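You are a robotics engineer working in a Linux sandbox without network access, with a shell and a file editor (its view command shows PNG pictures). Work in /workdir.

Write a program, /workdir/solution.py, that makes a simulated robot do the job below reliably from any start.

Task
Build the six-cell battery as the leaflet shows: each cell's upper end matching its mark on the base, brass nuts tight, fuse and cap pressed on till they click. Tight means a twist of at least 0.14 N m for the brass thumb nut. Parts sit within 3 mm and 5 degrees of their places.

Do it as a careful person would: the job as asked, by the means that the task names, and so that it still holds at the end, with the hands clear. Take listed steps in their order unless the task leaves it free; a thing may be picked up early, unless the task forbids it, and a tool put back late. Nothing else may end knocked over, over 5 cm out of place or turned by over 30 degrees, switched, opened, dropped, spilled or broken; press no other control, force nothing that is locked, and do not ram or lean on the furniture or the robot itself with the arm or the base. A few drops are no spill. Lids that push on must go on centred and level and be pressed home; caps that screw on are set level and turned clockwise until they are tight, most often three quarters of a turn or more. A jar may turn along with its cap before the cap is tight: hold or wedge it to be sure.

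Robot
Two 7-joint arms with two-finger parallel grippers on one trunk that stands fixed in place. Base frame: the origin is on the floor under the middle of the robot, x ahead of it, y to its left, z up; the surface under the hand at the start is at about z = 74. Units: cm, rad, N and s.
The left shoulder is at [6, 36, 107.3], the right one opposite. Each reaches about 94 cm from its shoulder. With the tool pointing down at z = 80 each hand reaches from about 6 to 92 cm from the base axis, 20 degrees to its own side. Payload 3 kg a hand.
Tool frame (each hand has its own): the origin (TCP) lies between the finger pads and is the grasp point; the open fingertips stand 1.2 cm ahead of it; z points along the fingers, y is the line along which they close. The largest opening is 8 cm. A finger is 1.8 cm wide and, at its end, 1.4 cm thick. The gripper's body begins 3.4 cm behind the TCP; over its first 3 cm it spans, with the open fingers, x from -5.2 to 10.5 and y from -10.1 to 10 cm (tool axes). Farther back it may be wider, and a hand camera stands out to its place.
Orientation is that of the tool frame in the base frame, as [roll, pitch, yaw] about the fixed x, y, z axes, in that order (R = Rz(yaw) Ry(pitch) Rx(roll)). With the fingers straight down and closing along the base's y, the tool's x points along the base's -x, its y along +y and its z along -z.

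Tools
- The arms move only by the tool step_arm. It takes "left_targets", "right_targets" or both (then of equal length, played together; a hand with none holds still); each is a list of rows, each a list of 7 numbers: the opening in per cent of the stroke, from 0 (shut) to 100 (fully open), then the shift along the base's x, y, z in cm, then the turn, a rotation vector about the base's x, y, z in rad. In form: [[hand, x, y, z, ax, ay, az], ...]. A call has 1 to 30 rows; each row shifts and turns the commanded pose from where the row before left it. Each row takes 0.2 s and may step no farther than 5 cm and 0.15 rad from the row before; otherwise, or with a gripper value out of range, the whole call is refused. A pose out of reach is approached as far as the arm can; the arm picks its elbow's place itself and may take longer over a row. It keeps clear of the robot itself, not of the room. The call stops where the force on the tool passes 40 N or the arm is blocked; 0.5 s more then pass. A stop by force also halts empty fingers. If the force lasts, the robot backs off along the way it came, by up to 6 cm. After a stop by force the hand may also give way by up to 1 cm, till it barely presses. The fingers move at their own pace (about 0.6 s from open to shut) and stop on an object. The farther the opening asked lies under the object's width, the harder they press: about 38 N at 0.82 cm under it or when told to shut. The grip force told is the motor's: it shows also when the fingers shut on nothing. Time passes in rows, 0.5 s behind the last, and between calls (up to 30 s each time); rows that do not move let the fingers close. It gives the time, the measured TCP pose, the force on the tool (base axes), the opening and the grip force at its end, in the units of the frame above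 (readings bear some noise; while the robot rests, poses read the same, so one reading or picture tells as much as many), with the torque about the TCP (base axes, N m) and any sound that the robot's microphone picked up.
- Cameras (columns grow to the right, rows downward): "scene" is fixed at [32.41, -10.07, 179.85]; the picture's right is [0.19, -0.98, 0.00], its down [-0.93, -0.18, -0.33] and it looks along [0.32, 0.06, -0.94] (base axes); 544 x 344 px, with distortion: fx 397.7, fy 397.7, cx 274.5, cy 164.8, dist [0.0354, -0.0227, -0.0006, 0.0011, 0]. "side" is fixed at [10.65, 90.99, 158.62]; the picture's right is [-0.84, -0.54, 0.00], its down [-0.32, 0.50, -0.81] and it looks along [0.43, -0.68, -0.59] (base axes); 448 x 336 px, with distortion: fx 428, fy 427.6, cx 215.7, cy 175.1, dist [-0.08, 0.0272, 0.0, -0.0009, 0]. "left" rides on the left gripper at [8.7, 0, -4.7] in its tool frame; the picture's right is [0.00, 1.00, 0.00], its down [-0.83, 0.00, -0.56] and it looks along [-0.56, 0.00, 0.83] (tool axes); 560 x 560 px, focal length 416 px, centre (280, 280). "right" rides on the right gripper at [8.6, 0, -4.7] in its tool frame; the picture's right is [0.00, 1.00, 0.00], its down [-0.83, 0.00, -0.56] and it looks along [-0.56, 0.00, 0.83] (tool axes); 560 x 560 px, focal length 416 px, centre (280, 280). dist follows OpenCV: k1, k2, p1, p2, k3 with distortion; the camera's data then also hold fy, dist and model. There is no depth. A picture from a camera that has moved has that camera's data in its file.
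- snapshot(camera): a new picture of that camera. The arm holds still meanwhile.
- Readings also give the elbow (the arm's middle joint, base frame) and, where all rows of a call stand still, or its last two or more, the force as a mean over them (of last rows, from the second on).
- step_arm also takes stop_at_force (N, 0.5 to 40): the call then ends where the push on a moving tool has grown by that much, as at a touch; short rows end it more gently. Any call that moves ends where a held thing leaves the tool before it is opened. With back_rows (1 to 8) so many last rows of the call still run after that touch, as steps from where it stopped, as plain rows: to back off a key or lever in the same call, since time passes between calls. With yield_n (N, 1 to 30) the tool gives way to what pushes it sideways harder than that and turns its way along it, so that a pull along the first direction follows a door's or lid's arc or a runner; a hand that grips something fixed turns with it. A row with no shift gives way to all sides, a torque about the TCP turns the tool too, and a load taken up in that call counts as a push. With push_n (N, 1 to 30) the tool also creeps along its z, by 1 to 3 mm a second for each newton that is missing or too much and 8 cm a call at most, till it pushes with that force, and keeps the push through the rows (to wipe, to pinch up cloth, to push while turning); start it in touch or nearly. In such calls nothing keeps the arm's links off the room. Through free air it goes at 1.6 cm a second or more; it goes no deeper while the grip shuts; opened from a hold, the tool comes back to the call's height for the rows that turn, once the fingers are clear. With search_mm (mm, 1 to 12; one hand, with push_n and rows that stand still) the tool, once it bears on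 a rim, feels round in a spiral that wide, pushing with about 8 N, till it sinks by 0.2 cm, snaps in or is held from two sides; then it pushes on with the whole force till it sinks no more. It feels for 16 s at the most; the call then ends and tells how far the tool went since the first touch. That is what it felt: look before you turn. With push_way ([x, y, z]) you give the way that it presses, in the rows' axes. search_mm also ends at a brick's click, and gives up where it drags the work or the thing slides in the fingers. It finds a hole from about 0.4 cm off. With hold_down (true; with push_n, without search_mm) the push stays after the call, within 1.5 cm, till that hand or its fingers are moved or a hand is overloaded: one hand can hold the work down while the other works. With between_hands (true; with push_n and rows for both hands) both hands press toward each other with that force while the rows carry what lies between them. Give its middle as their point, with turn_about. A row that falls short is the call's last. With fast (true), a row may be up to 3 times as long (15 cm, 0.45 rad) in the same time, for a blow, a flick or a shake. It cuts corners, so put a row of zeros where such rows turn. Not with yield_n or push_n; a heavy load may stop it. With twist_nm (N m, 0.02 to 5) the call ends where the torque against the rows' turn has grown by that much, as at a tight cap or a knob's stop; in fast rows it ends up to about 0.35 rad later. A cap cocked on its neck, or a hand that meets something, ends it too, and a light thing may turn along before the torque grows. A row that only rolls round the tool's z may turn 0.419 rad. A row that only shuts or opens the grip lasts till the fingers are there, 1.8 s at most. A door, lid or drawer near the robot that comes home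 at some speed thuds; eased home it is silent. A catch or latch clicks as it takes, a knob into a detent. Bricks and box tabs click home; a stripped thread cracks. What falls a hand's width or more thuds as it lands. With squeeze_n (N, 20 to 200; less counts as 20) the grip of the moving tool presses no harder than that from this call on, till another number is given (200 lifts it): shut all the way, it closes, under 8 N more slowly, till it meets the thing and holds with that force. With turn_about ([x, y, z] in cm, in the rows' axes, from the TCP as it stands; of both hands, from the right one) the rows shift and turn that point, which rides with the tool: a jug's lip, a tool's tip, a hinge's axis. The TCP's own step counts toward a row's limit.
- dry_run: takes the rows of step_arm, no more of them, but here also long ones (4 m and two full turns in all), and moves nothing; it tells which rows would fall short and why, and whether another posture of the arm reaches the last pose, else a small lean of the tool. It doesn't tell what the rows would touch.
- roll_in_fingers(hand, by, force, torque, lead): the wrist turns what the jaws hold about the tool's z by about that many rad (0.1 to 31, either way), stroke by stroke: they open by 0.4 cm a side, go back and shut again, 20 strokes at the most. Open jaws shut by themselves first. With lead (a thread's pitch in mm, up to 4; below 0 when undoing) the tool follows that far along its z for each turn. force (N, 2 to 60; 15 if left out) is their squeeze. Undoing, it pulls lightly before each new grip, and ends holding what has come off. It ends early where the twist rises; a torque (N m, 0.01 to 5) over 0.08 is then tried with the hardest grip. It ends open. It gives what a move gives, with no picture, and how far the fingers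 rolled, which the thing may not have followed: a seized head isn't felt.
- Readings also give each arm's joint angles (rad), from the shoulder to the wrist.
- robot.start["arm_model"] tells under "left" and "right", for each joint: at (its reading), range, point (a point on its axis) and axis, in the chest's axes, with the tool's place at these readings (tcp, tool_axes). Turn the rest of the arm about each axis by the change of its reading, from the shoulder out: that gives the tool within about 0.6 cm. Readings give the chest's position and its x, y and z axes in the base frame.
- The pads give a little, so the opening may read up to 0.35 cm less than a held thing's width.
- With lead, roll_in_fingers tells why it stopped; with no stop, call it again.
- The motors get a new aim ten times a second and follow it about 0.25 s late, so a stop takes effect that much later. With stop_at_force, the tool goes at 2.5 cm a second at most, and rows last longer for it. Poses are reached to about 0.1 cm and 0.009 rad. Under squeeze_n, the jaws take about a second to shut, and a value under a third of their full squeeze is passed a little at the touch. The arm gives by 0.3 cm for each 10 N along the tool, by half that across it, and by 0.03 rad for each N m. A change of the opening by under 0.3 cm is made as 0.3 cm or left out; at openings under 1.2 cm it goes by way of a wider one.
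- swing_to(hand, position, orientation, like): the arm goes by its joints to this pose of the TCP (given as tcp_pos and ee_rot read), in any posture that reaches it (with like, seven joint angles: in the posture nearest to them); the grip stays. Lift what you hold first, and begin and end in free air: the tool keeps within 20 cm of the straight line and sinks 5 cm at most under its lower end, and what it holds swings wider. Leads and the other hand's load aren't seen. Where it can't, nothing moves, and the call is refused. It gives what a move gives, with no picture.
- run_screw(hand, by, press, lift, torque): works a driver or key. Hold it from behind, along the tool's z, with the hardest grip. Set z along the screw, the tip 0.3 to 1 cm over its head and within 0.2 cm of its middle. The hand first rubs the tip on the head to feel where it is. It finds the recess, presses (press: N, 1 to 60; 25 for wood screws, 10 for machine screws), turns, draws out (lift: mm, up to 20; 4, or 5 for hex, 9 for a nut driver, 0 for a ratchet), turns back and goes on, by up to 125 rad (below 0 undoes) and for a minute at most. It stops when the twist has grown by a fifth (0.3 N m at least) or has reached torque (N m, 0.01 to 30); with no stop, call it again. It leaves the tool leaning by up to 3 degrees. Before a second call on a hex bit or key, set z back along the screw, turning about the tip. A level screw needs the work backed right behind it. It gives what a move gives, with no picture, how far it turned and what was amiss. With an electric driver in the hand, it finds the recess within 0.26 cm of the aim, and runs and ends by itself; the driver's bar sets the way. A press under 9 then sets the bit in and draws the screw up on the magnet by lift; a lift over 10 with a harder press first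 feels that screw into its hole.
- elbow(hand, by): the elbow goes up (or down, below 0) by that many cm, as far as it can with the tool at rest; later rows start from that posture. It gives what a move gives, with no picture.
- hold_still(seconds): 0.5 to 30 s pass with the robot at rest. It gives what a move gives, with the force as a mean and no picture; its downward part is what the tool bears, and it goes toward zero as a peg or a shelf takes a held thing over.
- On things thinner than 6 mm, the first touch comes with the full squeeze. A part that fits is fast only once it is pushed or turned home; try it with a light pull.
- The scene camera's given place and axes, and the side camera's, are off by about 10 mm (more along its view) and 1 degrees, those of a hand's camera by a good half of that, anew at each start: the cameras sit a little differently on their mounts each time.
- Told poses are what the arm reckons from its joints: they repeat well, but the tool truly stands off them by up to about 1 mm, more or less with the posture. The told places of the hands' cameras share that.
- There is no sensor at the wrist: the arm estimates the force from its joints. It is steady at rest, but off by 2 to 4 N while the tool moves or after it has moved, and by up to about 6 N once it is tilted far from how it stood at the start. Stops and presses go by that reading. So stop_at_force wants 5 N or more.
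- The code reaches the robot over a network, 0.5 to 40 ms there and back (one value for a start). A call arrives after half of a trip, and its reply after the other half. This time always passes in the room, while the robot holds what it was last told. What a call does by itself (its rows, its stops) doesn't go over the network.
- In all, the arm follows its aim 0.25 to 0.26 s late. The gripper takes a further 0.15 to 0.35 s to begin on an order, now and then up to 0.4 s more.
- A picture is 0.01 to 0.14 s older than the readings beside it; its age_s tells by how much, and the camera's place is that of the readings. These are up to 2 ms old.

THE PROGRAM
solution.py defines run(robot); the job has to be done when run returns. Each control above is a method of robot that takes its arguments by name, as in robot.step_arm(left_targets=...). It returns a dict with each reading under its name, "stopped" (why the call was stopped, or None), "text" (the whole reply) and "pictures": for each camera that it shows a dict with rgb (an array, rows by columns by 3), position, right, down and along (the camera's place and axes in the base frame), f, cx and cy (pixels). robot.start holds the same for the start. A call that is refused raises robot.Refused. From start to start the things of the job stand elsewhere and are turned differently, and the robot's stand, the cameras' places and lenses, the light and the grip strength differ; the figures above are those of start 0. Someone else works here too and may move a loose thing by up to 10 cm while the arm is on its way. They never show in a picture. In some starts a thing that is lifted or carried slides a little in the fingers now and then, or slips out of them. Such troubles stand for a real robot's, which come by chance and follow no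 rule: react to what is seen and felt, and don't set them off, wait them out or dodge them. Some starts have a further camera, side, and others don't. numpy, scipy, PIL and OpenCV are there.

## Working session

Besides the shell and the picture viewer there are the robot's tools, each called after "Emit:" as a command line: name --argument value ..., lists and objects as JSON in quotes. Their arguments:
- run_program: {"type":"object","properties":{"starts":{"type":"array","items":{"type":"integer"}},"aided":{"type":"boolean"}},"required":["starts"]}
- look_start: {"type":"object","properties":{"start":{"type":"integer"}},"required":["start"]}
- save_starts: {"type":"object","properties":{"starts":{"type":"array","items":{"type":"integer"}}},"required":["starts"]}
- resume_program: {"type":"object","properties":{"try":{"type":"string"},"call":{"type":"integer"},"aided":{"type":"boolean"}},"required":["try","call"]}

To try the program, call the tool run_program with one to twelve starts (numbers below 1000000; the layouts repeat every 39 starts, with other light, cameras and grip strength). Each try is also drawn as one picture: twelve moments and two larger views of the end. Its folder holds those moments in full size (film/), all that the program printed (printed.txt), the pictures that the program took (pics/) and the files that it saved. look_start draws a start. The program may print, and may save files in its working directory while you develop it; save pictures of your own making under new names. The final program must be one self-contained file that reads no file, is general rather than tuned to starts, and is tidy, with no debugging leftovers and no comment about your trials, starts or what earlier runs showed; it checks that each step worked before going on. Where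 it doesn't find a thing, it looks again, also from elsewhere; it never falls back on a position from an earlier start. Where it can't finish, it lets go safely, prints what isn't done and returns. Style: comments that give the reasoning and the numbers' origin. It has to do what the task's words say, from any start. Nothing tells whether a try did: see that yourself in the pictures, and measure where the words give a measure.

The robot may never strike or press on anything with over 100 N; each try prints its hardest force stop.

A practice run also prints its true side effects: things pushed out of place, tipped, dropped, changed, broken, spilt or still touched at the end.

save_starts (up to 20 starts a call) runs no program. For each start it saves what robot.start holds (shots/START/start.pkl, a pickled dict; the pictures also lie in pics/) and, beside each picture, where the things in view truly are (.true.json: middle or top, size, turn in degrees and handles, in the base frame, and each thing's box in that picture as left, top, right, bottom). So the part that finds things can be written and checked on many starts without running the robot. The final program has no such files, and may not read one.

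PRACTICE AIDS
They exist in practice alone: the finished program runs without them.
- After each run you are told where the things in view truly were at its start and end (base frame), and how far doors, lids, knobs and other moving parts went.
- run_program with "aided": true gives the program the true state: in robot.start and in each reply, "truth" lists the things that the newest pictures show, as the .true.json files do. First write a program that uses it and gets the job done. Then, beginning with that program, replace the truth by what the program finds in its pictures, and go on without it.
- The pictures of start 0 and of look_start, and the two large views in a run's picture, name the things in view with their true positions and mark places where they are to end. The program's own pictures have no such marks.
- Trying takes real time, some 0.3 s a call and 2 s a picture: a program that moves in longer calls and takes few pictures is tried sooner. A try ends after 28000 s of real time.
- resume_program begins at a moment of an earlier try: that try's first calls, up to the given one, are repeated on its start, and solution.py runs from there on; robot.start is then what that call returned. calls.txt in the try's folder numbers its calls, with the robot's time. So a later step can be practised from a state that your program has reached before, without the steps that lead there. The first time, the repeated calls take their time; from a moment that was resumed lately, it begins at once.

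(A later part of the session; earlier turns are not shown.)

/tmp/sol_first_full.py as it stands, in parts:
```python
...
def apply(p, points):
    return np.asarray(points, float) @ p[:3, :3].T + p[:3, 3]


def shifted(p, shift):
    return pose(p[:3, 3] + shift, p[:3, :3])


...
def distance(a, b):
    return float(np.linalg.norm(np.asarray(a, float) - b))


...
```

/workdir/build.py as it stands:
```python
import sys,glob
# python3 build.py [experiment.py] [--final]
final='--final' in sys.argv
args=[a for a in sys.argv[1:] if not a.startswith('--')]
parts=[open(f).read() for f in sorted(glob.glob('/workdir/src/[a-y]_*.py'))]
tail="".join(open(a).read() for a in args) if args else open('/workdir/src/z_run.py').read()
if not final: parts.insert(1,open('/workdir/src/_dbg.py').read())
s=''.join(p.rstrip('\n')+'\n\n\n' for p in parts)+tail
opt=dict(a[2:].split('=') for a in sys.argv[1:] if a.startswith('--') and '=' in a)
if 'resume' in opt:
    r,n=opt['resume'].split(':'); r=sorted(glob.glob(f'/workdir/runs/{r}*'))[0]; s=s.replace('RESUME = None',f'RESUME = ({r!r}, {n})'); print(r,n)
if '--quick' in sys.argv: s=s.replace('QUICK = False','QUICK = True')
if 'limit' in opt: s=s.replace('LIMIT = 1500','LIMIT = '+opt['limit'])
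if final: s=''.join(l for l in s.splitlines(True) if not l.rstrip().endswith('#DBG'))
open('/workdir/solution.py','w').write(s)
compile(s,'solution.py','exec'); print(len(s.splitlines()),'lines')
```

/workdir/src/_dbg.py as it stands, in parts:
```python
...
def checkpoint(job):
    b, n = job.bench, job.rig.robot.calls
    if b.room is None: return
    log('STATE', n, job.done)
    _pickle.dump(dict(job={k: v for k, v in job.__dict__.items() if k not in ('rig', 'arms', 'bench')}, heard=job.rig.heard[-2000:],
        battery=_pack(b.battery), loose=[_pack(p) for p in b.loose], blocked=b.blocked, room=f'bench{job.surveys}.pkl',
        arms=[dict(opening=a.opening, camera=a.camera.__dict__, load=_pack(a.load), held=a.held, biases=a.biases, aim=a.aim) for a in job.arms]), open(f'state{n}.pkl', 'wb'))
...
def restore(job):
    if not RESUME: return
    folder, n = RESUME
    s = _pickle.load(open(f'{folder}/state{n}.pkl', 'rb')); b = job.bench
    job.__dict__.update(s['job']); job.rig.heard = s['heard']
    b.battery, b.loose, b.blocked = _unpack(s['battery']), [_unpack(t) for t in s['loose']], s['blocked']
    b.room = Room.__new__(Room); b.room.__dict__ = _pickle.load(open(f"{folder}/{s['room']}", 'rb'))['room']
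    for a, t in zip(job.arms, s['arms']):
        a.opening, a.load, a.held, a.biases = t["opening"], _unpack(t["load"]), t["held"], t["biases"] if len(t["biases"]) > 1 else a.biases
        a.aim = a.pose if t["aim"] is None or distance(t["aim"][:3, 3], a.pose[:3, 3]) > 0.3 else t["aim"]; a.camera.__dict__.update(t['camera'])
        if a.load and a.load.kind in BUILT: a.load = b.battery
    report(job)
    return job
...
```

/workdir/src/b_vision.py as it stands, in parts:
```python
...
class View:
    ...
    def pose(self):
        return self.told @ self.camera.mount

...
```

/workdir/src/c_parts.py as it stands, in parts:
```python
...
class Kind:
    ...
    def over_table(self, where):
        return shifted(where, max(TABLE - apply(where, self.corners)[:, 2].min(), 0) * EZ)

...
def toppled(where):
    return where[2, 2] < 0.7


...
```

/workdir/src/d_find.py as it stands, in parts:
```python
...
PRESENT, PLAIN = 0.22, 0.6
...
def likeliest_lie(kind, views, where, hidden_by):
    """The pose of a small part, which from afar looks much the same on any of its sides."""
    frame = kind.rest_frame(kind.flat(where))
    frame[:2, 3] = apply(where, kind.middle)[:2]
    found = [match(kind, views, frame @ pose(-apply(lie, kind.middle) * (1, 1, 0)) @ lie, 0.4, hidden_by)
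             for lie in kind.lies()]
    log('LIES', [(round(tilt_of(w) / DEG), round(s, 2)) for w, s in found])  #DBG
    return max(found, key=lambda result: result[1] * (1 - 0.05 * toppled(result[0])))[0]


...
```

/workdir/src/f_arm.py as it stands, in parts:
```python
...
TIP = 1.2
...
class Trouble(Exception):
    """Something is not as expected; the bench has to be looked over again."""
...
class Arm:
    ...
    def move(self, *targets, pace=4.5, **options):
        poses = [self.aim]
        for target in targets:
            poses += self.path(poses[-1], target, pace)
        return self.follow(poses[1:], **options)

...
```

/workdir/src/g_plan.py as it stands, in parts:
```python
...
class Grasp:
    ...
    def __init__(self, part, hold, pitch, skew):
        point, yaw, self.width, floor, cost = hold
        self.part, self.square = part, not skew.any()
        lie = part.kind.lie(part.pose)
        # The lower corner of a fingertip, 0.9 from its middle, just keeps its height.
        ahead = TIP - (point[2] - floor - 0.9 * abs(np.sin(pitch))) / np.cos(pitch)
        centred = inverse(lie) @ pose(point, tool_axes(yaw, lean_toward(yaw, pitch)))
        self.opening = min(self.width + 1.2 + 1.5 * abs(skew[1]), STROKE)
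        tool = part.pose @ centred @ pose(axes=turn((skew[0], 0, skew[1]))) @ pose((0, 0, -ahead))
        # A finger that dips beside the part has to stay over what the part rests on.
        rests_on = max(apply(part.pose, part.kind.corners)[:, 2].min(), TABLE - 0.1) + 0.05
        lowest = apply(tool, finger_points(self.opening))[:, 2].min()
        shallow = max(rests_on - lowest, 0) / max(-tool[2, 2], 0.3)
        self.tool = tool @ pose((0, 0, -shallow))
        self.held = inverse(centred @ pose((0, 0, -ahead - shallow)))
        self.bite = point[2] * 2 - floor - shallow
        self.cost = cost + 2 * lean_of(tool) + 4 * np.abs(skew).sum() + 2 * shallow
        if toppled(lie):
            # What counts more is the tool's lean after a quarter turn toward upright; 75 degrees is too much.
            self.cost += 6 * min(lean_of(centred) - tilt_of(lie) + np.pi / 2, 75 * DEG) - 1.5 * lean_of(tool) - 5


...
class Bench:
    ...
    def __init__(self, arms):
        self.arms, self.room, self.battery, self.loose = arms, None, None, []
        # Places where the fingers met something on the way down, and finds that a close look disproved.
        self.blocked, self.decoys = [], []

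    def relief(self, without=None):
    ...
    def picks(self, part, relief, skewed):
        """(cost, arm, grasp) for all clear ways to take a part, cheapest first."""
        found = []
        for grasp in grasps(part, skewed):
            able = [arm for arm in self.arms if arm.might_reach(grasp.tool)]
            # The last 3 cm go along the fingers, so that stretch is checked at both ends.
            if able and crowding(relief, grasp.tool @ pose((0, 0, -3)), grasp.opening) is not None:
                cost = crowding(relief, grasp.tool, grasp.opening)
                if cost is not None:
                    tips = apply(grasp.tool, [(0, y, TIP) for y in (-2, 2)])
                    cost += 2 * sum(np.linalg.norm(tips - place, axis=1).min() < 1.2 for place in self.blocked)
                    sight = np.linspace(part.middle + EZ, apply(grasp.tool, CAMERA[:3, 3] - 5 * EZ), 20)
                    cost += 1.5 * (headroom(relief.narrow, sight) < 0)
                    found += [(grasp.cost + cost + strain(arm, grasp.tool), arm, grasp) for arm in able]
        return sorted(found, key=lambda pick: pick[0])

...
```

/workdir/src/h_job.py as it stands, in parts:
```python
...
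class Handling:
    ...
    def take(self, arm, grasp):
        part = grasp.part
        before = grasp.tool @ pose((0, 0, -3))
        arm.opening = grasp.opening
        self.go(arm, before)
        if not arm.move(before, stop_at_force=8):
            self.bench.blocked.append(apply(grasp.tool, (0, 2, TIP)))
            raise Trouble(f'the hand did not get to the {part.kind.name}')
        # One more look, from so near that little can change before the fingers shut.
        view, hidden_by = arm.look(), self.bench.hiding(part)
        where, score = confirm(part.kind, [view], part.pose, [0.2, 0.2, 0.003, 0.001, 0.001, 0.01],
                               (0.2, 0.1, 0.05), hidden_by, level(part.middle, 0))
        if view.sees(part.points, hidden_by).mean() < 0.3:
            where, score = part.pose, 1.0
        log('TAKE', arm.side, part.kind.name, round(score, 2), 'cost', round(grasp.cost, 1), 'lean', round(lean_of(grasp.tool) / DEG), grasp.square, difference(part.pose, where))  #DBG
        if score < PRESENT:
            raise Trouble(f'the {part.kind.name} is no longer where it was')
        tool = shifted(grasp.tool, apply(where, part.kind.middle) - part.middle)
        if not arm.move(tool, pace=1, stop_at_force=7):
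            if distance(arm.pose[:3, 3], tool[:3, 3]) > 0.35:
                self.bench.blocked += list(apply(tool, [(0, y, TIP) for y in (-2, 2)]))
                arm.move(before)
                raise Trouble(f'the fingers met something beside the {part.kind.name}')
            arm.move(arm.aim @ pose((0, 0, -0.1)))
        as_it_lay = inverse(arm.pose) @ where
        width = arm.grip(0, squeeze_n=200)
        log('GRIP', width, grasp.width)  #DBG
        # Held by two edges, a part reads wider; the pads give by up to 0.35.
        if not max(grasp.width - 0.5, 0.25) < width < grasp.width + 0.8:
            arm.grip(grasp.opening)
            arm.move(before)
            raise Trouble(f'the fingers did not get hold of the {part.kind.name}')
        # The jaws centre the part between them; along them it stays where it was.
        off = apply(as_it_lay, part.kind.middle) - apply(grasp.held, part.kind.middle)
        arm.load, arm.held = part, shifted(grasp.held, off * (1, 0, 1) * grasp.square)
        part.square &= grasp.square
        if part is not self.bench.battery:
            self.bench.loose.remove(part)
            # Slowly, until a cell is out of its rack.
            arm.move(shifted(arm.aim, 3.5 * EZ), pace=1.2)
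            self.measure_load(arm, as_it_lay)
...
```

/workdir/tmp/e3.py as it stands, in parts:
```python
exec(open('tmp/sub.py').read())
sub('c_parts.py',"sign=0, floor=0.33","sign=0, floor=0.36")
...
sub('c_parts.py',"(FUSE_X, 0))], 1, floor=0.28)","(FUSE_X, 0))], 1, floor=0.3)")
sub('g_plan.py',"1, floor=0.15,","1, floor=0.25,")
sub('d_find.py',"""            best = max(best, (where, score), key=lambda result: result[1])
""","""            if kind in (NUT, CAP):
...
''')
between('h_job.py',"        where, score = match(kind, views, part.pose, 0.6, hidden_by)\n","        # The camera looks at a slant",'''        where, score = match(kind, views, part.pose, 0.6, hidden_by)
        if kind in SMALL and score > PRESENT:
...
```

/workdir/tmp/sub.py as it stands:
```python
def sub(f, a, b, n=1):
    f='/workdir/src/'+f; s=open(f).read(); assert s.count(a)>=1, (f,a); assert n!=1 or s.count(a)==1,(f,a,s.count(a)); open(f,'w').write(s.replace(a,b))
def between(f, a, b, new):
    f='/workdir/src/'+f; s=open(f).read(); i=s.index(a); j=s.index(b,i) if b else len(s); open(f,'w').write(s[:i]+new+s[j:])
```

```bash
cd /workdir && python3 - <<'EOF'
exec(open('tmp/sub.py').read())
sub('d_find.py',"""    return max(found, key=lambda result: result[1] * (1 - 0.05 * toppled(result[0])))[0]
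""","""
    def merit(where, score):
        # With its foot hidden, a wrong lie fits as well as the right one, but sunk into the table.
        sunk = distance(kind.over_table(where)[:3, 3], where[:3, 3])
        return score * (1 - 0.05 * toppled(where)) * (1 - np.clip(sunk - 0.1, 0, 0.5))

    return max(found, key=lambda result: merit(*result))[0]
""")
sub('h_job.py',"""        if score < PRESENT:
            raise Trouble(f'the {part.kind.name} is no longer where it was')
        tool = shifted(grasp.tool, apply(where, part.kind.middle) - part.middle)
        if not arm.move(tool, pace=1, stop_at_force=7):
            if distance(arm.pose[:3, 3], tool[:3, 3]) > 0.35:
                self.bench.blocked += list(apply(tool, [(0, y, TIP) for y in (-2, 2)]))
                arm.move(before)
                raise Trouble(f'the fingers met something beside the {part.kind.name}')
""","""        if score < PRESENT:
            raise self.bench.setback(grasp, f'the {part.kind.name} is no longer where it was')
        tool = shifted(grasp.tool, apply(where, part.kind.middle) - part.middle)
        if not arm.move(tool, pace=1, stop_at_force=7):
            if distance(arm.pose[:3, 3], tool[:3, 3]) > 0.35:
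                arm.move(before)
                raise self.bench.setback(grasp, f'the fingers met something beside the {part.kind.name}')
""")
sub('h_job.py',"""            self.bench.blocked.append(apply(grasp.tool, (0, 2, TIP)))
            raise Trouble(f'the hand did not get to the {part.kind.name}')
""","""            raise self.bench.setback(grasp, f'the hand did not get to the {part.kind.name}')
""")
sub('h_job.py',"""            raise Trouble(f'the fingers did not get hold of the {part.kind.name}')
""","""            raise self.bench.setback(grasp, f'the fingers did not get hold of the {part.kind.name}')
""")
sub('g_plan.py',"""        # Places where the fingers met something on the way down, and finds that a close look disproved.
        self.blocked, self.decoys = [], []
""","""        # The fingertips' places in grasps that came to nothing, and finds that a close look disproved.
        self.blocked, self.decoys = [], []

    def setback(self, grasp, why):
        \"\"\"Note a grasp that came to nothing, so that another is preferred next time. Gives the trouble.\"\"\"
        self.blocked += list(grasp.tips)
        return Trouble(why)
""")
sub('g_plan.py',"""                    tips = apply(grasp.tool, [(0, y, TIP) for y in (-2, 2)])
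                    cost += 2 * sum(np.linalg.norm(tips - place, axis=1).min() < 1.2 for place in self.blocked)
""","""                    cost += sum(np.linalg.norm(grasp.tips - place, axis=1).min() < 1.2 for place in self.blocked)
""")
sub('g_plan.py',"""        self.bite = point[2] * 2 - floor - shallow
""","""        self.bite, self.tips = point[2] * 2 - floor - shallow, apply(self.tool, [(0, y, TIP) for y in (-2, 2)])
""")
EOF
sed -i 's/blocked=b.blocked,/blocked=b.blocked, decoys=[_pack(p) for p in b.decoys],/; s/^    b.room = Room.__new__(Room); b.room/    b.decoys = [_unpack(t) for t in s.get("decoys", [])]\n    b.room = Room.__new__(Room); b.room/' src/_dbg.py && python3 build.py --limit=3000
```

```text
2236 lines
```

Emit:
run_program --starts '[60,39,50,40]' --aided true

```text
start 60: the program ran to its end; ended at 1307 s after 1151 calls; force stops 0; side effects: none; picture: runs/038_start60/film.png
truly, at the start (base frame, cm): battery base middle [69.1, 3.5, 79.4], turned -28.0 degrees; link strip middle [58.2, 22.2, 75.7], turned -90.0 degrees; black cell holder middle [70.2, 22.2, 76.0], turned -90.0 degrees; grey cell holder middle [48.7, 8.3, 74.9], turned 89.0 degrees; contact board middle [76.2, 22.2, 76.4], turned -90.0 degrees; battery cover middle [64.2, 22.2, 75.9], turned -90.0 degrees; lithium cell middle [77.7, -12.7, 77.5], turned -135.0 degrees; lithium cell middle [66.5, -18.1, 78.1], turned -89.0 degrees; lithium cell middle [57.3, -7.8, 77.5], turned -153.0 degrees; lithium cell middle [71.5, -12.7, 78.1], turned -89.0 degrees; lithium cell middle [39.0, -5.7, 77.5], turned 74.0 degrees; lithium cell middle [66.6, -23.3, 78.1], turned -89.0 degrees; brass thumb nut middle [50.9, -3.8, 74.6], turned -106.0 degrees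; brass thumb nut middle [42.8, 4.5, 74.6], turned -160.0 degrees; purple fuse middle [44.3, -9.1, 74.4], turned -122.0 degrees; red socket cap middle [66.1, -31.9, 74.8], turned -150.0 degrees
truly, at the end (base frame, cm): battery base middle [64.5, 2.9, 79.4], turned -64.0 degrees; link strip middle [64.5, 2.8, 75.3], turned -64.0 degrees; black cell holder middle [64.5, 2.9, 76.2], turned 116.0 degrees; grey cell holder middle [64.5, 2.9, 82.2], turned 115.0 degrees; contact board middle [64.5, 2.9, 83.8], turned -65.0 degrees; battery cover middle [64.5, 2.9, 83.5], turned -65.0 degrees; lithium cell middle [66.0, -0.3, 79.1], turned -51.0 degrees; lithium cell middle [65.0, 1.8, 79.1], turned -34.0 degrees; lithium cell middle [61.9, 8.3, 79.1], turned -127.0 degrees; lithium cell middle [63.0, 6.1, 79.1], turned -32.0 degrees; lithium cell middle [64.0, 4.0, 79.1], turned 100.0 degrees; lithium cell middle [67.0, -2.5, 79.1], turned -34.0 degrees; brass thumb nut middle [68.0, -4.5, 84.6], turned 17.0 degrees; brass thumb nut middle [60.9, 10.3, 84.6], turned -92.0 degrees; purple fuse middle [65.9, 0.0, 84.9], turned 115.0 degrees; red socket cap middle [62.7, 6.5, 84.9], turned 116.0 degrees
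The battery is built.

start 39: the program ran to its end; ended at 1067 s after 883 calls; force stops 0; side effects: none; picture: runs/038_start39/film.png
truly, at the start (base frame, cm): battery base middle [73.3, -0.9, 79.4], turned -91.0 degrees; link strip middle [57.4, -5.9, 74.3], turned -9.0 degrees; black cell holder middle [76.1, 21.7, 76.0], turned -91.0 degrees; grey cell holder middle [51.8, 17.7, 75.0], turned 26.0 degrees; contact board middle [85.0, 18.9, 75.6], turned 88.0 degrees; battery cover middle [70.1, 21.8, 75.9], turned -91.0 degrees; lithium cell middle [52.9, -26.4, 77.5], turned -140.0 degrees; lithium cell middle [85.1, -22.5, 78.1], turned -89.0 degrees; lithium cell middle [79.6, -30.8, 77.5], turned -11.0 degrees; lithium cell middle [90.3, -17.2, 78.1], turned -89.0 degrees; lithium cell middle [87.5, -37.8, 77.5], turned 35.0 degrees; lithium cell middle [85.2, -27.7, 78.1], turned -89.0 degrees; brass thumb nut middle [60.7, -19.7, 74.6], turned -132.0 degrees; brass thumb nut middle [60.4, 2.8, 74.6], turned 81.0 degrees; purple fuse middle [83.9, 3.1, 74.4], turned 160.0 degrees; red socket cap middle [64.2, 5.3, 74.8], turned 99.0 degrees
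truly, at the end (base frame, cm): battery base middle [73.4, -0.9, 79.4], turned -91.0 degrees; link strip middle [73.4, -0.9, 75.3], turned -90.0 degrees; black cell holder middle [73.4, -0.9, 76.2], turned -91.0 degrees; grey cell holder middle [73.4, -0.9, 82.2], turned 89.0 degrees; contact board middle [85.0, 18.9, 75.6], turned 88.0 degrees; battery cover middle [70.1, 21.8, 75.9], turned -91.0 degrees; lithium cell middle [73.5, 5.1, 79.1], turned 159.0 degrees; lithium cell middle [73.4, -2.0, 79.1], turned -30.0 degrees; lithium cell middle [73.4, 0.4, 79.1], turned 33.0 degrees; lithium cell middle [73.3, -6.8, 79.1], turned 180.0 degrees; lithium cell middle [73.4, -4.4, 79.1], turned 105.0 degrees; lithium cell middle [73.4, 2.8, 79.1], turned -45.0 degrees; brass thumb nut middle [60.7, -19.7, 74.6], turned -132.0 degrees; brass thumb nut middle [60.4, 2.8, 74.6], turned 81.0 degrees; purple fuse middle [51.8, 2.2, 74.4], turned -81.0 degrees; red socket cap middle [64.2, 5.3, 74.8], turned 99.0 degrees
Stopped because there is no way to take the contact board. Not done: contact board, cover, nut, nut, fuse, cap, tightening the nuts.

start 50: the program ran to its end; ended at 544 s after 467 calls; force stops 0; side effects: none; picture: runs/038_start50/film.png
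truly, at the start (base frame, cm): battery base middle [39.9, 14.5, 79.4], turned -89.0 degrees; link strip middle [57.2, 3.9, 74.3], turned 167.0 degrees; black cell holder middle [75.7, 22.8, 75.7], turned -83.0 degrees; grey cell holder middle [57.7, 19.7, 76.0], turned -88.0 degrees; contact board middle [66.6, 24.1, 76.2], turned 87.0 degrees; battery cover middle [62.2, -4.8, 74.5], turned 12.0 degrees; lithium cell middle [93.2, -25.1, 77.5], turned -95.0 degrees; lithium cell middle [71.3, -19.0, 78.1], turned -92.0 degrees; lithium cell middle [55.2, -32.1, 77.5], turned 83.0 degrees; lithium cell middle [76.7, -14.0, 78.1], turned -92.0 degrees; lithium cell middle [85.9, -24.3, 77.5], turned 158.0 degrees; lithium cell middle [71.2, -24.2, 78.1], turned -92.0 degrees; brass thumb nut middle [44.8, -8.2, 74.6], turned 130.0 degrees; brass thumb nut middle [82.9, -32.6, 74.6], turned -161.0 degrees; purple fuse middle [80.5, -7.9, 74.4], turned 93.0 degrees; red socket cap middle [74.2, 4.6, 74.8], turned -24.0 degrees
truly, at the end (base frame, cm): battery base middle [39.9, 14.5, 79.4], turned -89.0 degrees; link strip middle [57.2, 3.9, 74.3], turned 167.0 degrees; black cell holder middle [75.7, 22.8, 75.7], turned -83.0 degrees; grey cell holder middle [57.7, 19.7, 76.0], turned -88.0 degrees; contact board middle [66.6, 24.1, 76.2], turned 87.0 degrees; battery cover middle [62.2, -4.8, 74.5], turned 12.0 degrees; lithium cell middle [93.2, -25.1, 77.5], turned -95.0 degrees; lithium cell middle [71.3, -19.0, 78.1], turned -92.0 degrees; lithium cell middle [55.2, -32.1, 77.5], turned 83.0 degrees; lithium cell middle [76.7, -14.0, 78.1], turned -92.0 degrees; lithium cell middle [85.9, -24.3, 77.5], turned 158.0 degrees; lithium cell middle [71.2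, -24.2, 78.1], turned -92.0 degrees; brass thumb nut middle [44.8, -8.2, 74.6], turned 130.0 degrees; brass thumb nut middle [82.9, -32.6, 74.6], turned -161.0 degrees; purple fuse middle [80.5, -7.9, 74.4], turned 93.0 degrees; red socket cap middle [74.2, 4.6, 74.8], turned -24.0 degrees
Stopped because the base did not look the same from all sides. Not done: link strip, black holder, plus cell, minus cell, plus cell, minus cell, plus cell, minus cell, grey holder, contact board, cover, nut, nut, fuse, cap, tightening the nuts.

start 40: the program ran to its end; ended at 1848 s after 1607 calls; force stops 0; side effects: none; picture: runs/038_start40/film.png
truly, at the start (base frame, cm): battery base middle [44.0, -0.2, 79.4], turned -173.0 degrees; link strip middle [62.4, 20.8, 75.7], turned -102.0 degrees; black cell holder middle [74.1, 14.8, 75.8], turned 73.0 degrees; grey cell holder middle [54.2, 27.4, 75.0], turned -83.0 degrees; contact board middle [78.6, 9.6, 76.4], turned -102.0 degrees; battery cover middle [68.3, 19.5, 75.9], turned -102.0 degrees; lithium cell middle [73.1, -30.3, 77.5], turned 0.0 degrees; lithium cell middle [73.8, -14.9, 78.1], turned -93.0 degrees; lithium cell middle [44.4, -13.4, 77.5], turned -10.0 degrees; lithium cell middle [79.3, -9.9, 78.1], turned -93.0 degrees; lithium cell middle [65.1, -4.7, 77.5], turned 71.0 degrees; lithium cell middle [73.5, -20.0, 78.1], turned -93.0 degrees; brass thumb nut middle [88.5, -30.6, 74.6], turned 163.0 degrees; brass thumb nut middle [49.3, -27.1, 74.6], turned 71.0 degrees; purple fuse middle [51.0, -13.1, 74.4], turned 86.0 degrees; red socket cap middle [70.7, -34.5, 74.8], turned -7.0 degrees
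truly, at the end (base frame, cm): battery base middle [43.4, 0.1, 79.4], turned -173.0 degrees; link strip middle [43.5, 0.0, 75.3], turned -173.0 degrees; black cell holder middle [43.5, 0.1, 76.2], turned -173.0 degrees; grey cell holder middle [43.4, 0.0, 82.2], turned -173.0 degrees; contact board middle [43.4, 0.0, 83.8], turned -173.0 degrees; battery cover middle [43.4, 0.0, 83.5], turned -173.0 degrees; lithium cell middle [44.6, 0.2, 79.1], turned -38.0 degrees; lithium cell middle [42.2, -0.1, 79.1], turned -147.0 degrees; lithium cell middle [49.4, 0.8, 79.1], turned -75.0 degrees; lithium cell middle [37.5, -0.7, 79.1], turned -5.0 degrees; lithium cell middle [39.9, -0.4, 79.1], turned 175.0 degrees; lithium cell middle [47.0, 0.5, 79.1], turned -141.0 degrees; brass thumb nut middle [51.6, 1.1, 84.6], turned 101.0 degrees; brass thumb nut middle [35.3, -0.9, 84.6], turned 153.0 degrees; purple fuse middle [40.3, -0.3, 84.9], turned -173.0 degrees; red socket cap middle [47.4, 0.6, 85.1], turned 7.0 degrees
The battery is built.
```

```bash
cd /workdir && ./sm 038; for s in 40 60; do echo == $s; ./lg 038_start$s | awk '/PUT .* fuse/{p=1} p' | grep -v "picture\|DRY\|STATE\|SURVEYED\|FOUND" | grep -v "    +" | cut -c1-200 | tail -32; done
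```

```text
39 822.7 [fingers did not get hold of fuse] vfu li bl pl [plus cell slipped out of fingers] vpl pl mi pl mi pl mi gr [there is no way to take contact bo] [there is no way to take contact bo] [there is no way to take contact bo] [there is no way to take contact bo] [there is no way to take contact bo] [there is no way to take contact bo] [there is no way to take contact bo] [there is no way to take contact bo]
40 1703.1 li bl pl mi pl mi pl [plus cell slipped out of fingers] vpl [fingers met something beside plus ] [fingers met something beside plus ] vpl vpl pl [plus cell could not be made out in] pl pl' [plus cell could not be made out in] pl mi [minus cell slipped out of fingers] vmi mi [minus cell could not be made out i] mi gr co co co' nu10.55 nu vnu nu [nut slipped out of fingers] nu10.54 fu vfu fu11.71 fu' vfu fu10.99 P20* ca10.33 P20*
50 303.3 [base did not look same from all si] [base did not look same from all si] [base did not look same from all si] [base did not look same from all si] [base did not look same from all si] [base did not look same from all si] [base did not look same from all si] [base did not look same from all si]
60 1324.6 vba li bl pl mi pl mi pl mi gr co co nu10.48 nu10.54 [nut is not where it was] fu10.53 P20 P28* ca10.29 P20*
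== 40
1642.1 LOCATE 3 0.64 0.64 [43.509  0.007 74.   ] [ 0.001  0.008 -0.     0.     0.    -0.001]
1642.1 AT [ 2.919 -0.02  12.087  3.519 -0.017 12.089]
1649.4 HELD fuse 0.77 0 [ 0.015 -0.006  0.003 -0.    -0.    -0.   ]
1649.4 IN 10.99 False
1655.1 LOCATE 2 0.6 0.6 [43.5    0.022 74.   ] [ 0.007 -0.016 -0.    -0.     0.    -0.005]
1655.3 SEEN fuse 0.62 [ 2.878 -0.034 10.928  3.478 -0.022 10.928]
1661.2 PRESSED 20 0.07 True
1664.4 LOCATE 2 0.66 0.66 [43.513  0.019 74.   ] [-0.013  0.005 -0.     0.     0.     0.004]
1664.6 SEEN fuse 0.64 [ 2.889 -0.051 10.533  3.489 -0.05  10.535]
1665.2 TRUTH base[43.4, 0.1, 79.4]y-173t0 purple fuse[40.3, -0.4, 84.9]y-173t0
1665.4 PICK 0.14 right cap
1670.4 LIES [(1, (0.93)), (88, (0.33)), (86, (0.49)), (179, (0.73))]
1670.4 INSPECT cap 0.94 [ 70.741 -34.347  74.143] 1 [ 0.063 -0.059  0.042 -0.036 -0.044 -0.019]
1670.9 PICK 0.03 right cap
1672.0 TAKE right cap 0.98 cost 0.0 lean 0 True [0.001 0.034 0.    0.    0.    0.001]
1673.6 GRIP 2.01 2.15
1674.9 HELD cap 1.16 0 [-0.004  0.     0.095  0.     0.     0.001]
1675.0 PUT right cap (0, 0) (0.0, 10.1)
1679.6 LOCATE 2 0.52 0.52 [43.407  0.162 74.   ] [ 0.088 -0.155  0.    -0.    -0.    -0.003]
1681.4 HELD cap 1.32 0 [ 0.004  0.     0.002  0.    -0.    -0.001]
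1682.8 HELD cap 0.94 0 [ 0.012  0.     0.006  0.    -0.    -0.003]
1683.2 LOCATE 3 0.47 0.47 [43.428  0.167 74.   ] [-0.021 -0.003  0.     0.     0.     0.001]
1683.2 AT [-4.297 -0.001 11.303 -3.697 -0.005 11.303]
1688.1 HELD cap 0.89 0 [-0.011  0.    -0.003  0.    -0.    -0.001]
1688.1 IN 10.33 False
1692.6 LOCATE 2 0.49 0.49 [43.43   0.137 74.   ] [ 0.001  0.03  -0.    -0.    -0.     0.002]
1692.6 SEEN cap 0.96 [-4.358  0.059 10.382 -3.758  0.056 10.376]
1697.7 PRESSED 20 0.23 True
1700.9 LOCATE 2 0.48 0.48 [43.405  0.096 74.   ] [ 0.03   0.038 -0.    -0.     0.     0.002]
1700.9 SEEN cap 0.58 [-4.348  0.011 10.319 -3.748  0.009 10.313]
1701.5 TRUTH base[43.4, 0.1, 79.4]y-173t0 red socket cap[47.4, 0.6, 85.1]y7t0
1703.1 TRUTH base[43.4, 0.1, 79.4]y-173t0 link strip[43.5, 0.0, 75.3]y-173t0 black cell holder[43.5, 0.1, 76.2]y-173t0 grey cell holder[43.4, 0.0, 82.2]y-173t0 contact board[43.4, 0.0, 83.8]y-173t0 co
== 60
1262.9 IN 10.53 False
1267.0 LOCATE 2 0.63 0.63 [64.476  2.841 74.   ] [-0.028  0.009 -0.     0.    -0.     0.001]
1267.2 SEEN fuse 0.57 [ 2.941  0.022 10.969  3.541  0.027 10.968]
1271.2 PRESSED 20 0.46 False
1273.4 LOCATE 2 0.65 0.65 [64.502  2.842 74.   ] [ 0.01   0.023 -0.    -0.     0.     0.002]
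1273.6 SEEN fuse 0.63 [ 2.948  0.011 10.803  3.548  0.016 10.804]
1279.5 PRESSED 28 0.1 True
1284.9 LOCATE 2 0.63 0.63 [64.498  2.813 74.   ] [ 0.024 -0.016  0.     0.    -0.     0.003]
1285.1 SEEN fuse 0.56 [ 2.923  0.065 10.598  3.523  0.065 10.594]
1285.6 TRUTH base[64.5, 2.9, 79.4]y-64t0 purple fuse[65.9, -0.1, 84.9]y115t0
1285.8 PICK 0.23 right cap
1291.2 LIES [(0, (0.98)), (92, (0.34)), (85, (0.52)), (180, (0.77))]
1291.2 INSPECT cap 0.98 [ 66.166 -31.816  74.074] 0 [-0.01  -0.027 -0.013  0.035  0.013 -0.007]
1291.7 PICK 0.15 right cap
1292.9 TAKE right cap 0.99 cost 0.0 lean 0 True [-0.032  0.013  0.    -0.    -0.     0.002]
1294.2 GRIP 2.07 2.15
1295.7 HELD cap 0.73 0 [-0.014 -0.     0.091  0.    -0.     0.002]
1295.8 PUT right cap (0, 0) (0.0, 10.1)
1301.2 LOCATE 2 0.67 0.67 [64.564  2.96  74.   ] [-0.104  0.124 -0.    -0.    -0.    -0.006]
1302.3 HELD cap 0.99 0 [ 0.01  -0.     0.011 -0.    -0.     0.001]
1303.7 HELD cap 1.01 0 [ 0.008 -0.    -0.001 -0.     0.     0.   ]
1304.1 LOCATE 3 0.62 0.62 [64.551  2.973 74.   ] [-0.017 -0.006  0.    -0.     0.     0.   ]
1304.1 AT [-4.292 -0.023 11.331 -3.692 -0.02  11.332]
1308.0 HELD cap 0.97 0 [-0.037  0.     0.001 -0.     0.    -0.   ]
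1308.0 IN 10.29 False
1315.1 LOCATE 2 0.64 0.64 [64.534  2.951 74.   ] [ 0.012 -0.024 -0.     0.    -0.     0.001]
1315.1 SEEN cap 0.97 [-4.332 -0.111 10.332 -3.732 -0.108 10.335]
1319.4 PRESSED 20 0.1 True
1322.6 LOCATE 2 0.63 0.63 [64.531  2.963 74.   ] [-0.012  0.003 -0.     0.     0.    -0.003]
1322.7 SEEN cap 0.95 [-4.327 -0.106 10.236 -3.727 -0.103 10.238]
1323.1 TRUTH base[64.5, 2.9, 79.4]y-64t0 red socket cap[62.7, 6.5, 84.9]y116t0
1324.6 TRUTH base[64.5, 2.9, 79.4]y-64t0 link strip[64.5, 2.8, 75.3]y-64t0 black cell holder[64.5, 2.9, 76.2]y116t0 grey cell holder[64.5, 2.9, 82.2]y115t0 contact board[64.5, 2.9, 83.8]y-65t0 cover[6
```

```bash
cd /workdir && ./lg 038_start50 | grep -v "picture\|    +" | cut -c1-200 | head -30; ./lg 038_start39 | grep "TROUBLE\|FOUND" | sed -E 's/plus.*link/ /; s/minus.*link/ /' | cut -c1-300 | head; ./lg 038_start60 | grep "TRUTH" | sed -E 's/^ *([0-9.]+) TRUTH (base[^t]*t[0-9]+).*/\1 \2/' | uniq -f1
```

```text
  22.3 CAL left 7 0.83 0.9 [-0.183  0.166 -1.172 -0.002  0.013 -0.002] True
  44.2 CAL right 7 0.06 0.54 [-0.492 -0.327 -2.375 -0.015  0.005 -0.001] False
  44.2 TROUBLE the base did not look the same from all sides
  45.0 TRUTH base[39.9, 14.5, 79.4]y-89t0 link strip[57.2, 3.9, 74.3]y167t0 black cell holder[75.7, 22.8, 75.7]y-83t3 grey cell holder[57.7, 19.7, 76.0]y-88t0 contact board[66.6, 24.1, 76.2]y87t4 cove
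  54.0 SWING REFUSED
  63.9 SWING REFUSED
  77.5 CAL right 7 0.07 0.54 [-0.277 -0.072 -2.005 -0.008 -0.004 -0.008] False
  77.5 TROUBLE the base did not look the same from all sides
  78.2 TRUTH base[39.9, 14.5, 79.4]y-89t0 link strip[57.2, 3.9, 74.3]y167t0 black cell holder[75.7, 22.8, 75.7]y-83t3 grey cell holder[57.7, 19.7, 76.0]y-88t0 contact board[66.6, 24.1, 76.2]y87t4 cove
 115.4 CAL right 7 0.06 0.55 [-0.289 -0.482 -2.46  -0.014  0.002 -0.   ] False
 115.4 TROUBLE the base did not look the same from all sides
 116.2 TRUTH base[39.9, 14.5, 79.4]y-89t0 link strip[57.2, 3.9, 74.3]y167t0 black cell holder[75.7, 22.8, 75.7]y-83t3 grey cell holder[57.7, 19.7, 76.0]y-88t0 contact board[66.6, 24.1, 76.2]y87t4 cove
 151.1 CAL right 7 0.06 0.56 [ 0.201 -0.485 -1.929 -0.02  -0.019 -0.011] False
 151.1 TROUBLE the base did not look the same from all sides
 151.9 TRUTH base[39.9, 14.5, 79.4]y-89t0 link strip[57.2, 3.9, 74.3]y167t0 black cell holder[75.7, 22.8, 75.7]y-83t3 grey cell holder[57.7, 19.7, 76.0]y-88t0 contact board[66.6, 24.1, 76.2]y87t4 cove
 189.9 CAL right 7 0.06 0.54 [-0.583 -0.287 -2.313 -0.015  0.007 -0.004] False
 189.9 TROUBLE the base did not look the same from all sides
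 190.7 TRUTH base[39.9, 14.5, 79.4]y-89t0 link strip[57.2, 3.9, 74.3]y167t0 black cell holder[75.7, 22.8, 75.7]y-83t3 grey cell holder[57.7, 19.7, 76.0]y-88t0 contact board[66.6, 24.1, 76.2]y87t4 cove
 200.0 SWING REFUSED
 211.0 SWING REFUSED
 226.2 CAL right 7 0.06 0.55 [-0.246 -0.278 -2.069 -0.014 -0.006 -0.008] False
 226.2 TROUBLE the base did not look the same from all sides
 227.1 TRUTH base[39.9, 14.5, 79.4]y-89t0 link strip[57.2, 3.9, 74.3]y167t0 black cell holder[75.7, 22.8, 75.7]y-83t3 grey cell holder[57.7, 19.7, 76.0]y-88t0 contact board[66.6, 24.1, 76.2]y87t4 cove
 263.6 CAL right 7 0.06 0.54 [-0.281 -0.407 -2.423 -0.012  0.002 -0.001] False
 263.6 TROUBLE the base did not look the same from all sides
 264.6 TRUTH base[39.9, 14.5, 79.4]y-89t0 link strip[57.2, 3.9, 74.3]y167t0 black cell holder[75.7, 22.8, 75.7]y-83t3 grey cell holder[57.7, 19.7, 76.0]y-88t0 contact board[66.6, 24.1, 76.2]y87t4 cove
 300.3 CAL right 7 0.06 0.56 [ 0.182 -0.482 -1.961 -0.02  -0.019 -0.012] False
 300.3 TROUBLE the base did not look the same from all sides
 301.1 TRUTH base[39.9, 14.5, 79.4]y-89t0 link strip[57.2, 3.9, 74.3]y167t0 black cell holder[75.7, 22.8, 75.7]y-83t3 grey cell holder[57.7, 19.7, 76.0]y-88t0 contact board[66.6, 24.1, 76.2]y87t4 cove
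 303.3 TRUTH base[39.9, 14.5, 79.4]y-89t0 link strip[57.2, 3.9, 74.3]y167t0 black cell holder[75.7, 22.8, 75.7]y-83t3 grey cell holder[57.7, 19.7, 76.0]y-88t0 contact board[66.6, 24.1, 76.2]y87t4 cove
  75.6 FOUND base[73.3 -1.  74.6]t0s0.85   [57.3 -5.9 74.3]t0s0.82 black[76.  21.8 76. ]t1s0.94 grey [51.7 17.8 75. ]t3s0.79 conta[84.4 19.  74.9]t36s0.53 cover[70.  21.8 76. ]t1s0.91 nut[ 60.7 -19.8  74.8]t2s0.82 nut[60.3  2.8 74.8]t1s0.78 cap[64.1  5.3 74.8]t0s0.90 fuse[84.1  3.7 74.4]t1s0.82
  89.4 TROUBLE the fingers did not get hold of the fuse
 139.6 FOUND base[73.3 -1.  74.6]t0s0.80   [57.3 -5.9 74.3]t0s0.89 black[76.  21.8 76. ]t1s0.94 grey [51.7 17.8 75. ]t3s0.70 conta[84.4 19.  75. ]t36s0.51 cover[70.  21.9 76. ]t1s0.97 nut[ 60.7 -19.8  74.8]t1s0.79 nut[60.3  2.8 74.8]t1s0.77 cap[64.1  5.3 74.8]t0s0.91 fuse[84.6  3.7 74.4]t0s0.87
 222.1 TROUBLE the plus cell slipped out of the fingers
 263.0 FOUND base[73.3 -0.9 74.6]t0s0.74 plus [ 79.7 -30.9  77.5]t0s0.80 plus [ 87.4 -37.8  77.5]t0s0.76 minus[ 85.2 -27.7  78.1]t0s0.60 minus[ 90.3 -17.3  78.1]t0s0.60 minus[ 85.1 -22.5  78.1]t0s0.56 grey [51.7 17.8 75. ]t3s0.80 conta[84.4 19.  75. ]t35s0.44 cover[70.  21.9 75.9]t0s0.98 nut[ 60.7 -
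 510.6 TROUBLE there is no way to take the contact board
 551.8 FOUND base[73.4 -0.9 74.6]t0s0.66 conta[84.4 19.  74.9]t36s0.50 cover[70.  21.9 75.9]t1s0.97 nut[ 60.7 -19.8  74.8]t2s0.81 nut[60.3  2.8 74.8]t1s0.75 cap[64.2  5.3 74.8]t1s0.88 fuse[51.1  2.1 74.4]t0s0.83
 551.9 TROUBLE there is no way to take the contact board
 591.6 FOUND base[73.4 -0.9 74.6]t0s0.80 conta[84.5 19.  74.9]t36s0.53 cover[70.  21.8 75.9]t1s0.94 nut[ 60.7 -19.7  74.8]t1s0.84 nut[60.4  2.8 74.8]t0s0.77 cap[64.2  5.3 74.8]t0s0.92 fuse[51.2  2.1 74.5]t3s0.88
 591.7 TROUBLE there is no way to take the contact board
156.1 base[63.9, 1.9, 79.4]y-29t0
582.6 base[64.5, 2.4, 79.4]y-36t0
704.3 base[64.4, 2.5, 79.4]y-36t0
851.4 base[64.4, 2.6, 79.4]y-40t0
885.5 base[64.5, 2.6, 79.4]y-39t0
914.3 base[64.6, 2.5, 79.4]y-40t0
942.8 base[64.8, 2.6, 79.4]y-42t0
972.2 base[64.9, 2.7, 79.4]y-45t0
1021.1 base[64.3, 2.8, 79.4]y-59t0
1079.5 base[64.2, 2.8, 79.4]y-60t0
1115.3 base[64.2, 2.7, 79.4]y-61t0
1166.8 base[64.2, 2.6, 79.4]y-62t0
1221.9 base[64.5, 2.9, 79.4]y-64t0
```

```bash
cd /workdir && ./lg 038_start40 | awk '/AT \[-4.297/{p=1} p' | grep "    +\|PRESSED\|IN " | cut -c1-330 | head -14; echo; ./lg 038_start60 | awk '/AT \[-4.292/{p=1} p' | grep "    +\|PRESSED\|IN " | cut -c1-330 | head -14; tail -5 runs/038_start40/printed.txt; ls runs/038_start40 | grep -v state
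```

```text
1687.6     +'right': 8, 'stop_at_force': 10} t=1830.5 R[47.4, 0.7, 85.94] F[-0.5, -0.3, 1.6] w2.13 J[0.3, 0.4, 0.4, 2.2, -0.2, 0.6, -0.8] | stopped in row 8 (right hand): the force on the tool changed by as much as was asked; the commanded pose now lies on the row's line, as far along as the tool got
1688.1 IN 10.33 False
1689.9     +'right': 1} t=1831.7 R[47.4, 0.7, 85.94] F[-0.2, 0.3, 0.4] w3.42 J[0.3, 0.4, 0.4, 2.2, -0.2, 0.6, -0.8] | heard: snap
1690.3     +'right': 3} t=1832.8 R[47.36, 0.74, 88.89] F[-0.8, -0.5, -1.4] w3.42 J[0.3, 0.3, 0.4, 2.2, -0.2, 0.7, -0.8] | 
1690.9     +'right': 4} t=1834.1 R[53.26, 1.28, 93.57] F[-0.7, -0.2, -0.4] w7.98 J[0.3, 0.4, 0.4, 2.0, -0.2, 0.8, -0.9] | 
1691.9     +'right': 3} t=1835.4 R[41.43, -0.19, 93.62] F[-0.6, -0.7, 1.5] w7.98 J[0.3, 0.1, 0.5, 2.4, -0.1, 0.7, -0.9] | 
1693.2     +'right': 2} t=1837.2 R[47.3, 0.51, 87.91] F[-0.7, -0.5, -1.5] w0.0 J[0.3, 0.3, 0.4, 2.2, -0.2, 0.6, -0.8] | 
1693.4     +'right': 1, 'stop_at_force': 8} t=1837.9 R[47.3, 0.51, 87.91] F[-0.8, -0.6, -1.5] w0.0 J[0.3, 0.3, 0.4, 2.2, -0.2, 0.6, -0.8] | 
1697.7     +'right': 9, 'stop_at_force': 20} t=1840.3 R[47.34, 0.61, 87.1] F[-0.2, -0.9, 0.4] w0.0 J[0.3, 0.3, 0.4, 2.2, -0.2, 0.6, -0.8] | stopped in row 9 (right hand): the force on the tool changed by as much as was asked; the commanded pose now lies on the row's line, as far along as the tool got
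1697.7 PRESSED 20 0.23 True
1699.0     +'right': 1} t=1841.0 R[47.38, 0.4, 87.91] F[-0.1, 0.5, 0.0] w0.0 J[0.3, 0.3, 0.4, 2.2, -0.2, 0.6, -0.8] | 
1699.4     +'right': 4} t=1842.5 R[53.38, 1.2, 93.62] F[-0.2, 0.0, -2.5] w8.02 J[0.3, 0.4, 0.4, 2.0, -0.2, 0.8, -0.9] | 
1700.2     +'right': 3} t=1843.7 R[41.38, -0.32, 93.52] F[0.4, -0.5, -0.8] w8.02 J[0.3, 0.1, 0.5, 2.4, -0.1, 0.7, -0.9] | 
1701.8     +'right': 2} t=1845.0 R[41.45, -0.29, 99.98] F[0.7, 1.1, 0.1] w8.02 J[0.3, -0.0, 0.5, 2.3, 0.0, 0.9, -0.9] | 

1307.5     +'right': 8, 'stop_at_force': 10} t=1289.2 R[62.88, 6.58, 85.87] F[-0.5, -0.5, 2.6] w2.15 J[0.7, 0.7, -0.0, 1.5, 0.0, 0.9, 0.2] | stopped in row 8 (right hand): the force on the tool changed by as much as was asked; the commanded pose now lies on the row's line, as far along as the tool got
1308.0 IN 10.29 False
1311.5     +'right': 1} t=1291.0 R[62.76, 6.55, 85.85] F[-1.3, -1.6, 1.5] w3.44 J[0.7, 0.7, -0.0, 1.5, 0.0, 0.9, 0.2] | 
1313.2     +'right': 3} t=1292.1 R[62.76, 6.67, 88.76] F[-1.2, -0.5, -0.7] w3.44 J[0.7, 0.7, -0.0, 1.5, 0.0, 0.9, 0.2] | 
1313.6     +'right': 4} t=1293.4 R[60.16, 11.94, 93.6] F[-0.1, 0.7, -1.2] w8.0 J[0.7, 0.7, -0.0, 1.4, 0.0, 1.0, 0.3] | 
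1314.4     +'right': 3} t=1294.6 R[65.21, 1.14, 93.54] F[-0.5, 0.1, -0.6] w8.0 J[0.6, 0.6, -0.0, 1.6, 0.0, 1.0, 0.1] | 
1315.7     +'right': 2} t=1296.3 R[62.66, 6.53, 87.85] F[0.1, 0.4, 0.4] w0.0 J[0.7, 0.7, -0.0, 1.5, 0.0, 0.9, 0.2] | 
1316.0     +'right': 1, 'stop_at_force': 8} t=1297.0 R[62.67, 6.52, 87.86] F[-0.1, 0.1, 0.4] w0.0 J[0.7, 0.7, -0.0, 1.5, 0.0, 0.9, 0.2] | 
1319.4     +'right': 9, 'stop_at_force': 20} t=1299.4 R[62.73, 6.57, 86.97] F[-5.3, -2.3, 15.5] w0.0 J[0.7, 0.7, -0.0, 1.5, 0.0, 0.9, 0.2] | heard: snap
1319.4 PRESSED 20 0.1 True
1320.8     +'right': 1} t=1300.1 R[62.7, 6.45, 87.0] F[-1.4, 0.4, 0.7] w0.0 J[0.7, 0.7, -0.0, 1.5, 0.0, 0.9, 0.2] | 
1321.2     +'right': 4} t=1301.6 R[65.27, 1.02, 93.64] F[0.4, 1.1, -2.2] w8.0 J[0.6, 0.6, -0.0, 1.6, 0.0, 1.0, 0.1] | 
1322.0     +'right': 3} t=1302.8 R[60.19, 11.88, 93.67] F[-1.2, -1.6, -0.3] w8.0 J[0.7, 0.7, 0.0, 1.4, -0.0, 1.0, 0.3] | 
1323.4     +'right': 2} t=1304.0 R[60.18, 11.87, 100.11] F[-1.1, 0.4, -0.9] w8.0 J[0.7, 0.6, 0.0, 1.4, -0.0, 1.2, 0.3] | 
The battery is built.
bench1.pkl
bench2.pkl
bench3.pkl
bench4.pkl
bench5.pkl
bench6.pkl
bench7.pkl
bench8.pkl
bench9.pkl
calls.txt
film
film.png
kept.pkl
log.txt
pics
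printed.txt
solution.py
```

```bash
cd /workdir && ./lg 038_start60 | awk '$1>790 && $1<1230' | grep "STROKE\|TRUTH\|SEEN\|TROUBLE\|NUT" | sed -E 's/link strip.*//' | cut -c1-150 | awk '/STROKE 0.7|TRUTH|SEEN|TROUBLE/ || prev ~ /STROKE 0.7/ {print} {prev=$0}' | head -70
```

```text
 815.5 SEEN nut 0.53 [ 7.927 -0.008 10.033  8.526 -0.008 10.017]
 848.0 STROKE 0.7 True 0.7 23.2
 851.0 NUT 0.67 [ 8.372 -0.166 10.024]
 851.4 TRUTH base[64.4, 2.6, 79.4]y-40t0 nut[70.7, -2.6, 84.8]y17t0 nut[58.1, 7.8, 84.6]y-66t0
 881.7 STROKE 0.7 True 0.71 23.1
 885.2 NUT 0.65 [ 8.438 -0.162  9.956]
 885.5 TRUTH base[64.5, 2.6, 79.4]y-39t0 nut[70.8, -2.7, 84.7]y51t0 nut[58.2, 7.8, 84.6]y-65t0
 912.4 STROKE 0.7 True 0.7 23.1
 914.0 NUT 0.67 [ 8.536 -0.169  9.884]
 914.3 TRUTH base[64.6, 2.5, 79.4]y-40t0 nut[70.9, -2.7, 84.6]y84t0 nut[58.3, 7.7, 84.6]y-66t0
 941.0 STROKE 0.7 True 0.7 23.5
 942.5 NUT 0.68 [ 8.633 -0.311  9.86 ]
 942.8 TRUTH base[64.8, 2.6, 79.4]y-42t0 nut[70.9, -2.9, 84.6]y38t0 nut[58.6, 8.0, 84.6]y-68t0
 969.8 STROKE 0.7 False 0.53 22.9
 971.8 NUT 0.65 [ 8.681 -0.541  9.866]
 972.2 TRUTH base[64.9, 2.7, 79.4]y-45t0 nut[70.8, -3.1, 84.6]y32t0 nut[59.1, 8.4, 84.6]y-71t0
 979.6 STROKE 0.7 False 0.44 23.4
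 981.4 NUT 0.7 [ 8.663 -0.602  9.855]
 981.7 TRUTH base[64.9, 2.7, 79.4]y-45t0 nut[70.7, -3.1, 84.6]y32t0 nut[59.1, 8.5, 84.6]y-71t0
 984.8 SEEN nut 0.79 [ 7.955  0.031 10.026  8.555  0.031 10.031]
 990.1 SEEN nut 0.53 [-8.442 -0.008 10.022 -7.842 -0.008 10.026]
1017.0 STROKE 0.7 True 0.7 17.8
1020.6 NUT 0.15 [-8.253 -0.052 10.038]
1020.6 TROUBLE the nut is not where it was
1021.1 TRUTH base[64.3, 2.8, 79.4]y-59t0 
1055.4 SEEN nut 0.56 [-8.483 -0.002 10.017 -7.883 -0.002 10.022]
1059.5 SEEN nut 0.48 [ 7.915  0.001 10.036  8.515  0.001 10.038]
1076.8 STROKE 0.7 False 0.17 23.2
1079.1 NUT 0.59 [ 8.262 -0.108 10.022]
1079.5 TRUTH base[64.2, 2.8, 79.4]y-60t0 nut[68.3, -4.3, 84.6]y16t0 nut[60.1, 9.9, 84.6]y-87t0
1088.2 STROKE 0.7 True 0.7 23.3
1090.5 NUT 0.63 [ 8.263 -0.092 10.031]
1090.9 TRUTH base[64.2, 2.8, 79.4]y-60t0 nut[68.3, -4.3, 84.6]y16t0 nut[60.1, 9.9, 84.6]y-87t0
1113.0 STROKE 0.7 True 0.69 23.5
1115.0 NUT 0.61 [ 8.309 -0.267 10.045]
1115.3 TRUTH base[64.2, 2.7, 79.4]y-61t0 nut[68.2, -4.5, 84.6]y15t0 nut[60.2, 9.9, 84.6]y-88t0
1134.5 STROKE 0.7 False 0.06 22.3
1136.4 NUT 0.58 [ 8.345 -0.341 10.028]
1136.8 TRUTH base[64.2, 2.7, 79.4]y-61t0 nut[68.2, -4.5, 84.6]y21t0 nut[60.2, 9.8, 84.6]y-88t0
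1139.2 SEEN nut 0.52 [ 7.883  0.004 10.032  8.483  0.004 10.022]
1141.2 SEEN nut 0.63 [-8.505 -0.005 10.019 -7.905 -0.005 10.016]
1164.7 STROKE 0.7 True 0.7 22.5
1166.4 NUT 0.69 [-8.093  0.237 10.018]
1166.8 TRUTH base[64.2, 2.6, 79.4]y-62t0 nut[68.0, -4.7, 84.6]y20t0 nut[60.4, 9.9, 84.6]y-90t0
1182.9 STROKE 0.7 False 0.17 23.6
1185.0 NUT 0.72 [-8.153  0.131 10.046]
1185.3 TRUTH base[64.2, 2.6, 79.4]y-62t0 nut[68.1, -4.6, 84.6]y20t0 nut[60.3, 9.9, 84.6]y-89t0
1191.3 STROKE 0.7 False 0.06 22.7
1193.4 NUT 0.7 [-8.194  0.131 10.064]
1193.8 TRUTH base[64.2, 2.6, 79.4]y-62t0 nut[68.1, -4.6, 84.6]y20t0 nut[60.3, 9.9, 84.6]y-89t0
1196.0 SEEN nut 0.64 [-8.498 -0.015 10.016 -7.898 -0.015 10.016]
1198.2 SEEN nut 0.49 [ 7.928 -0.001 10.043  8.528 -0.001 10.051]
1219.7 STROKE 0.7 False 0.1 23.6
1221.6 NUT 0.58 [ 8.139  0.025 10.034]
1221.9 TRUTH base[64.5, 2.9, 79.4]y-64t0 nut[68.0, -4.5, 84.6]y19t0 nut[60.9, 10.3, 84.6]y-92t0
1227.2 STROKE 0.7 False 0.27 23.4
1229.3 NUT 0.58 [ 8.148  0.037 10.039]
1229.6 TRUTH base[64.5, 2.9, 79.4]y-64t0 nut[68.0, -4.5, 84.6]y17t0 nut[60.9, 10.3, 84.6]y-92t0
```

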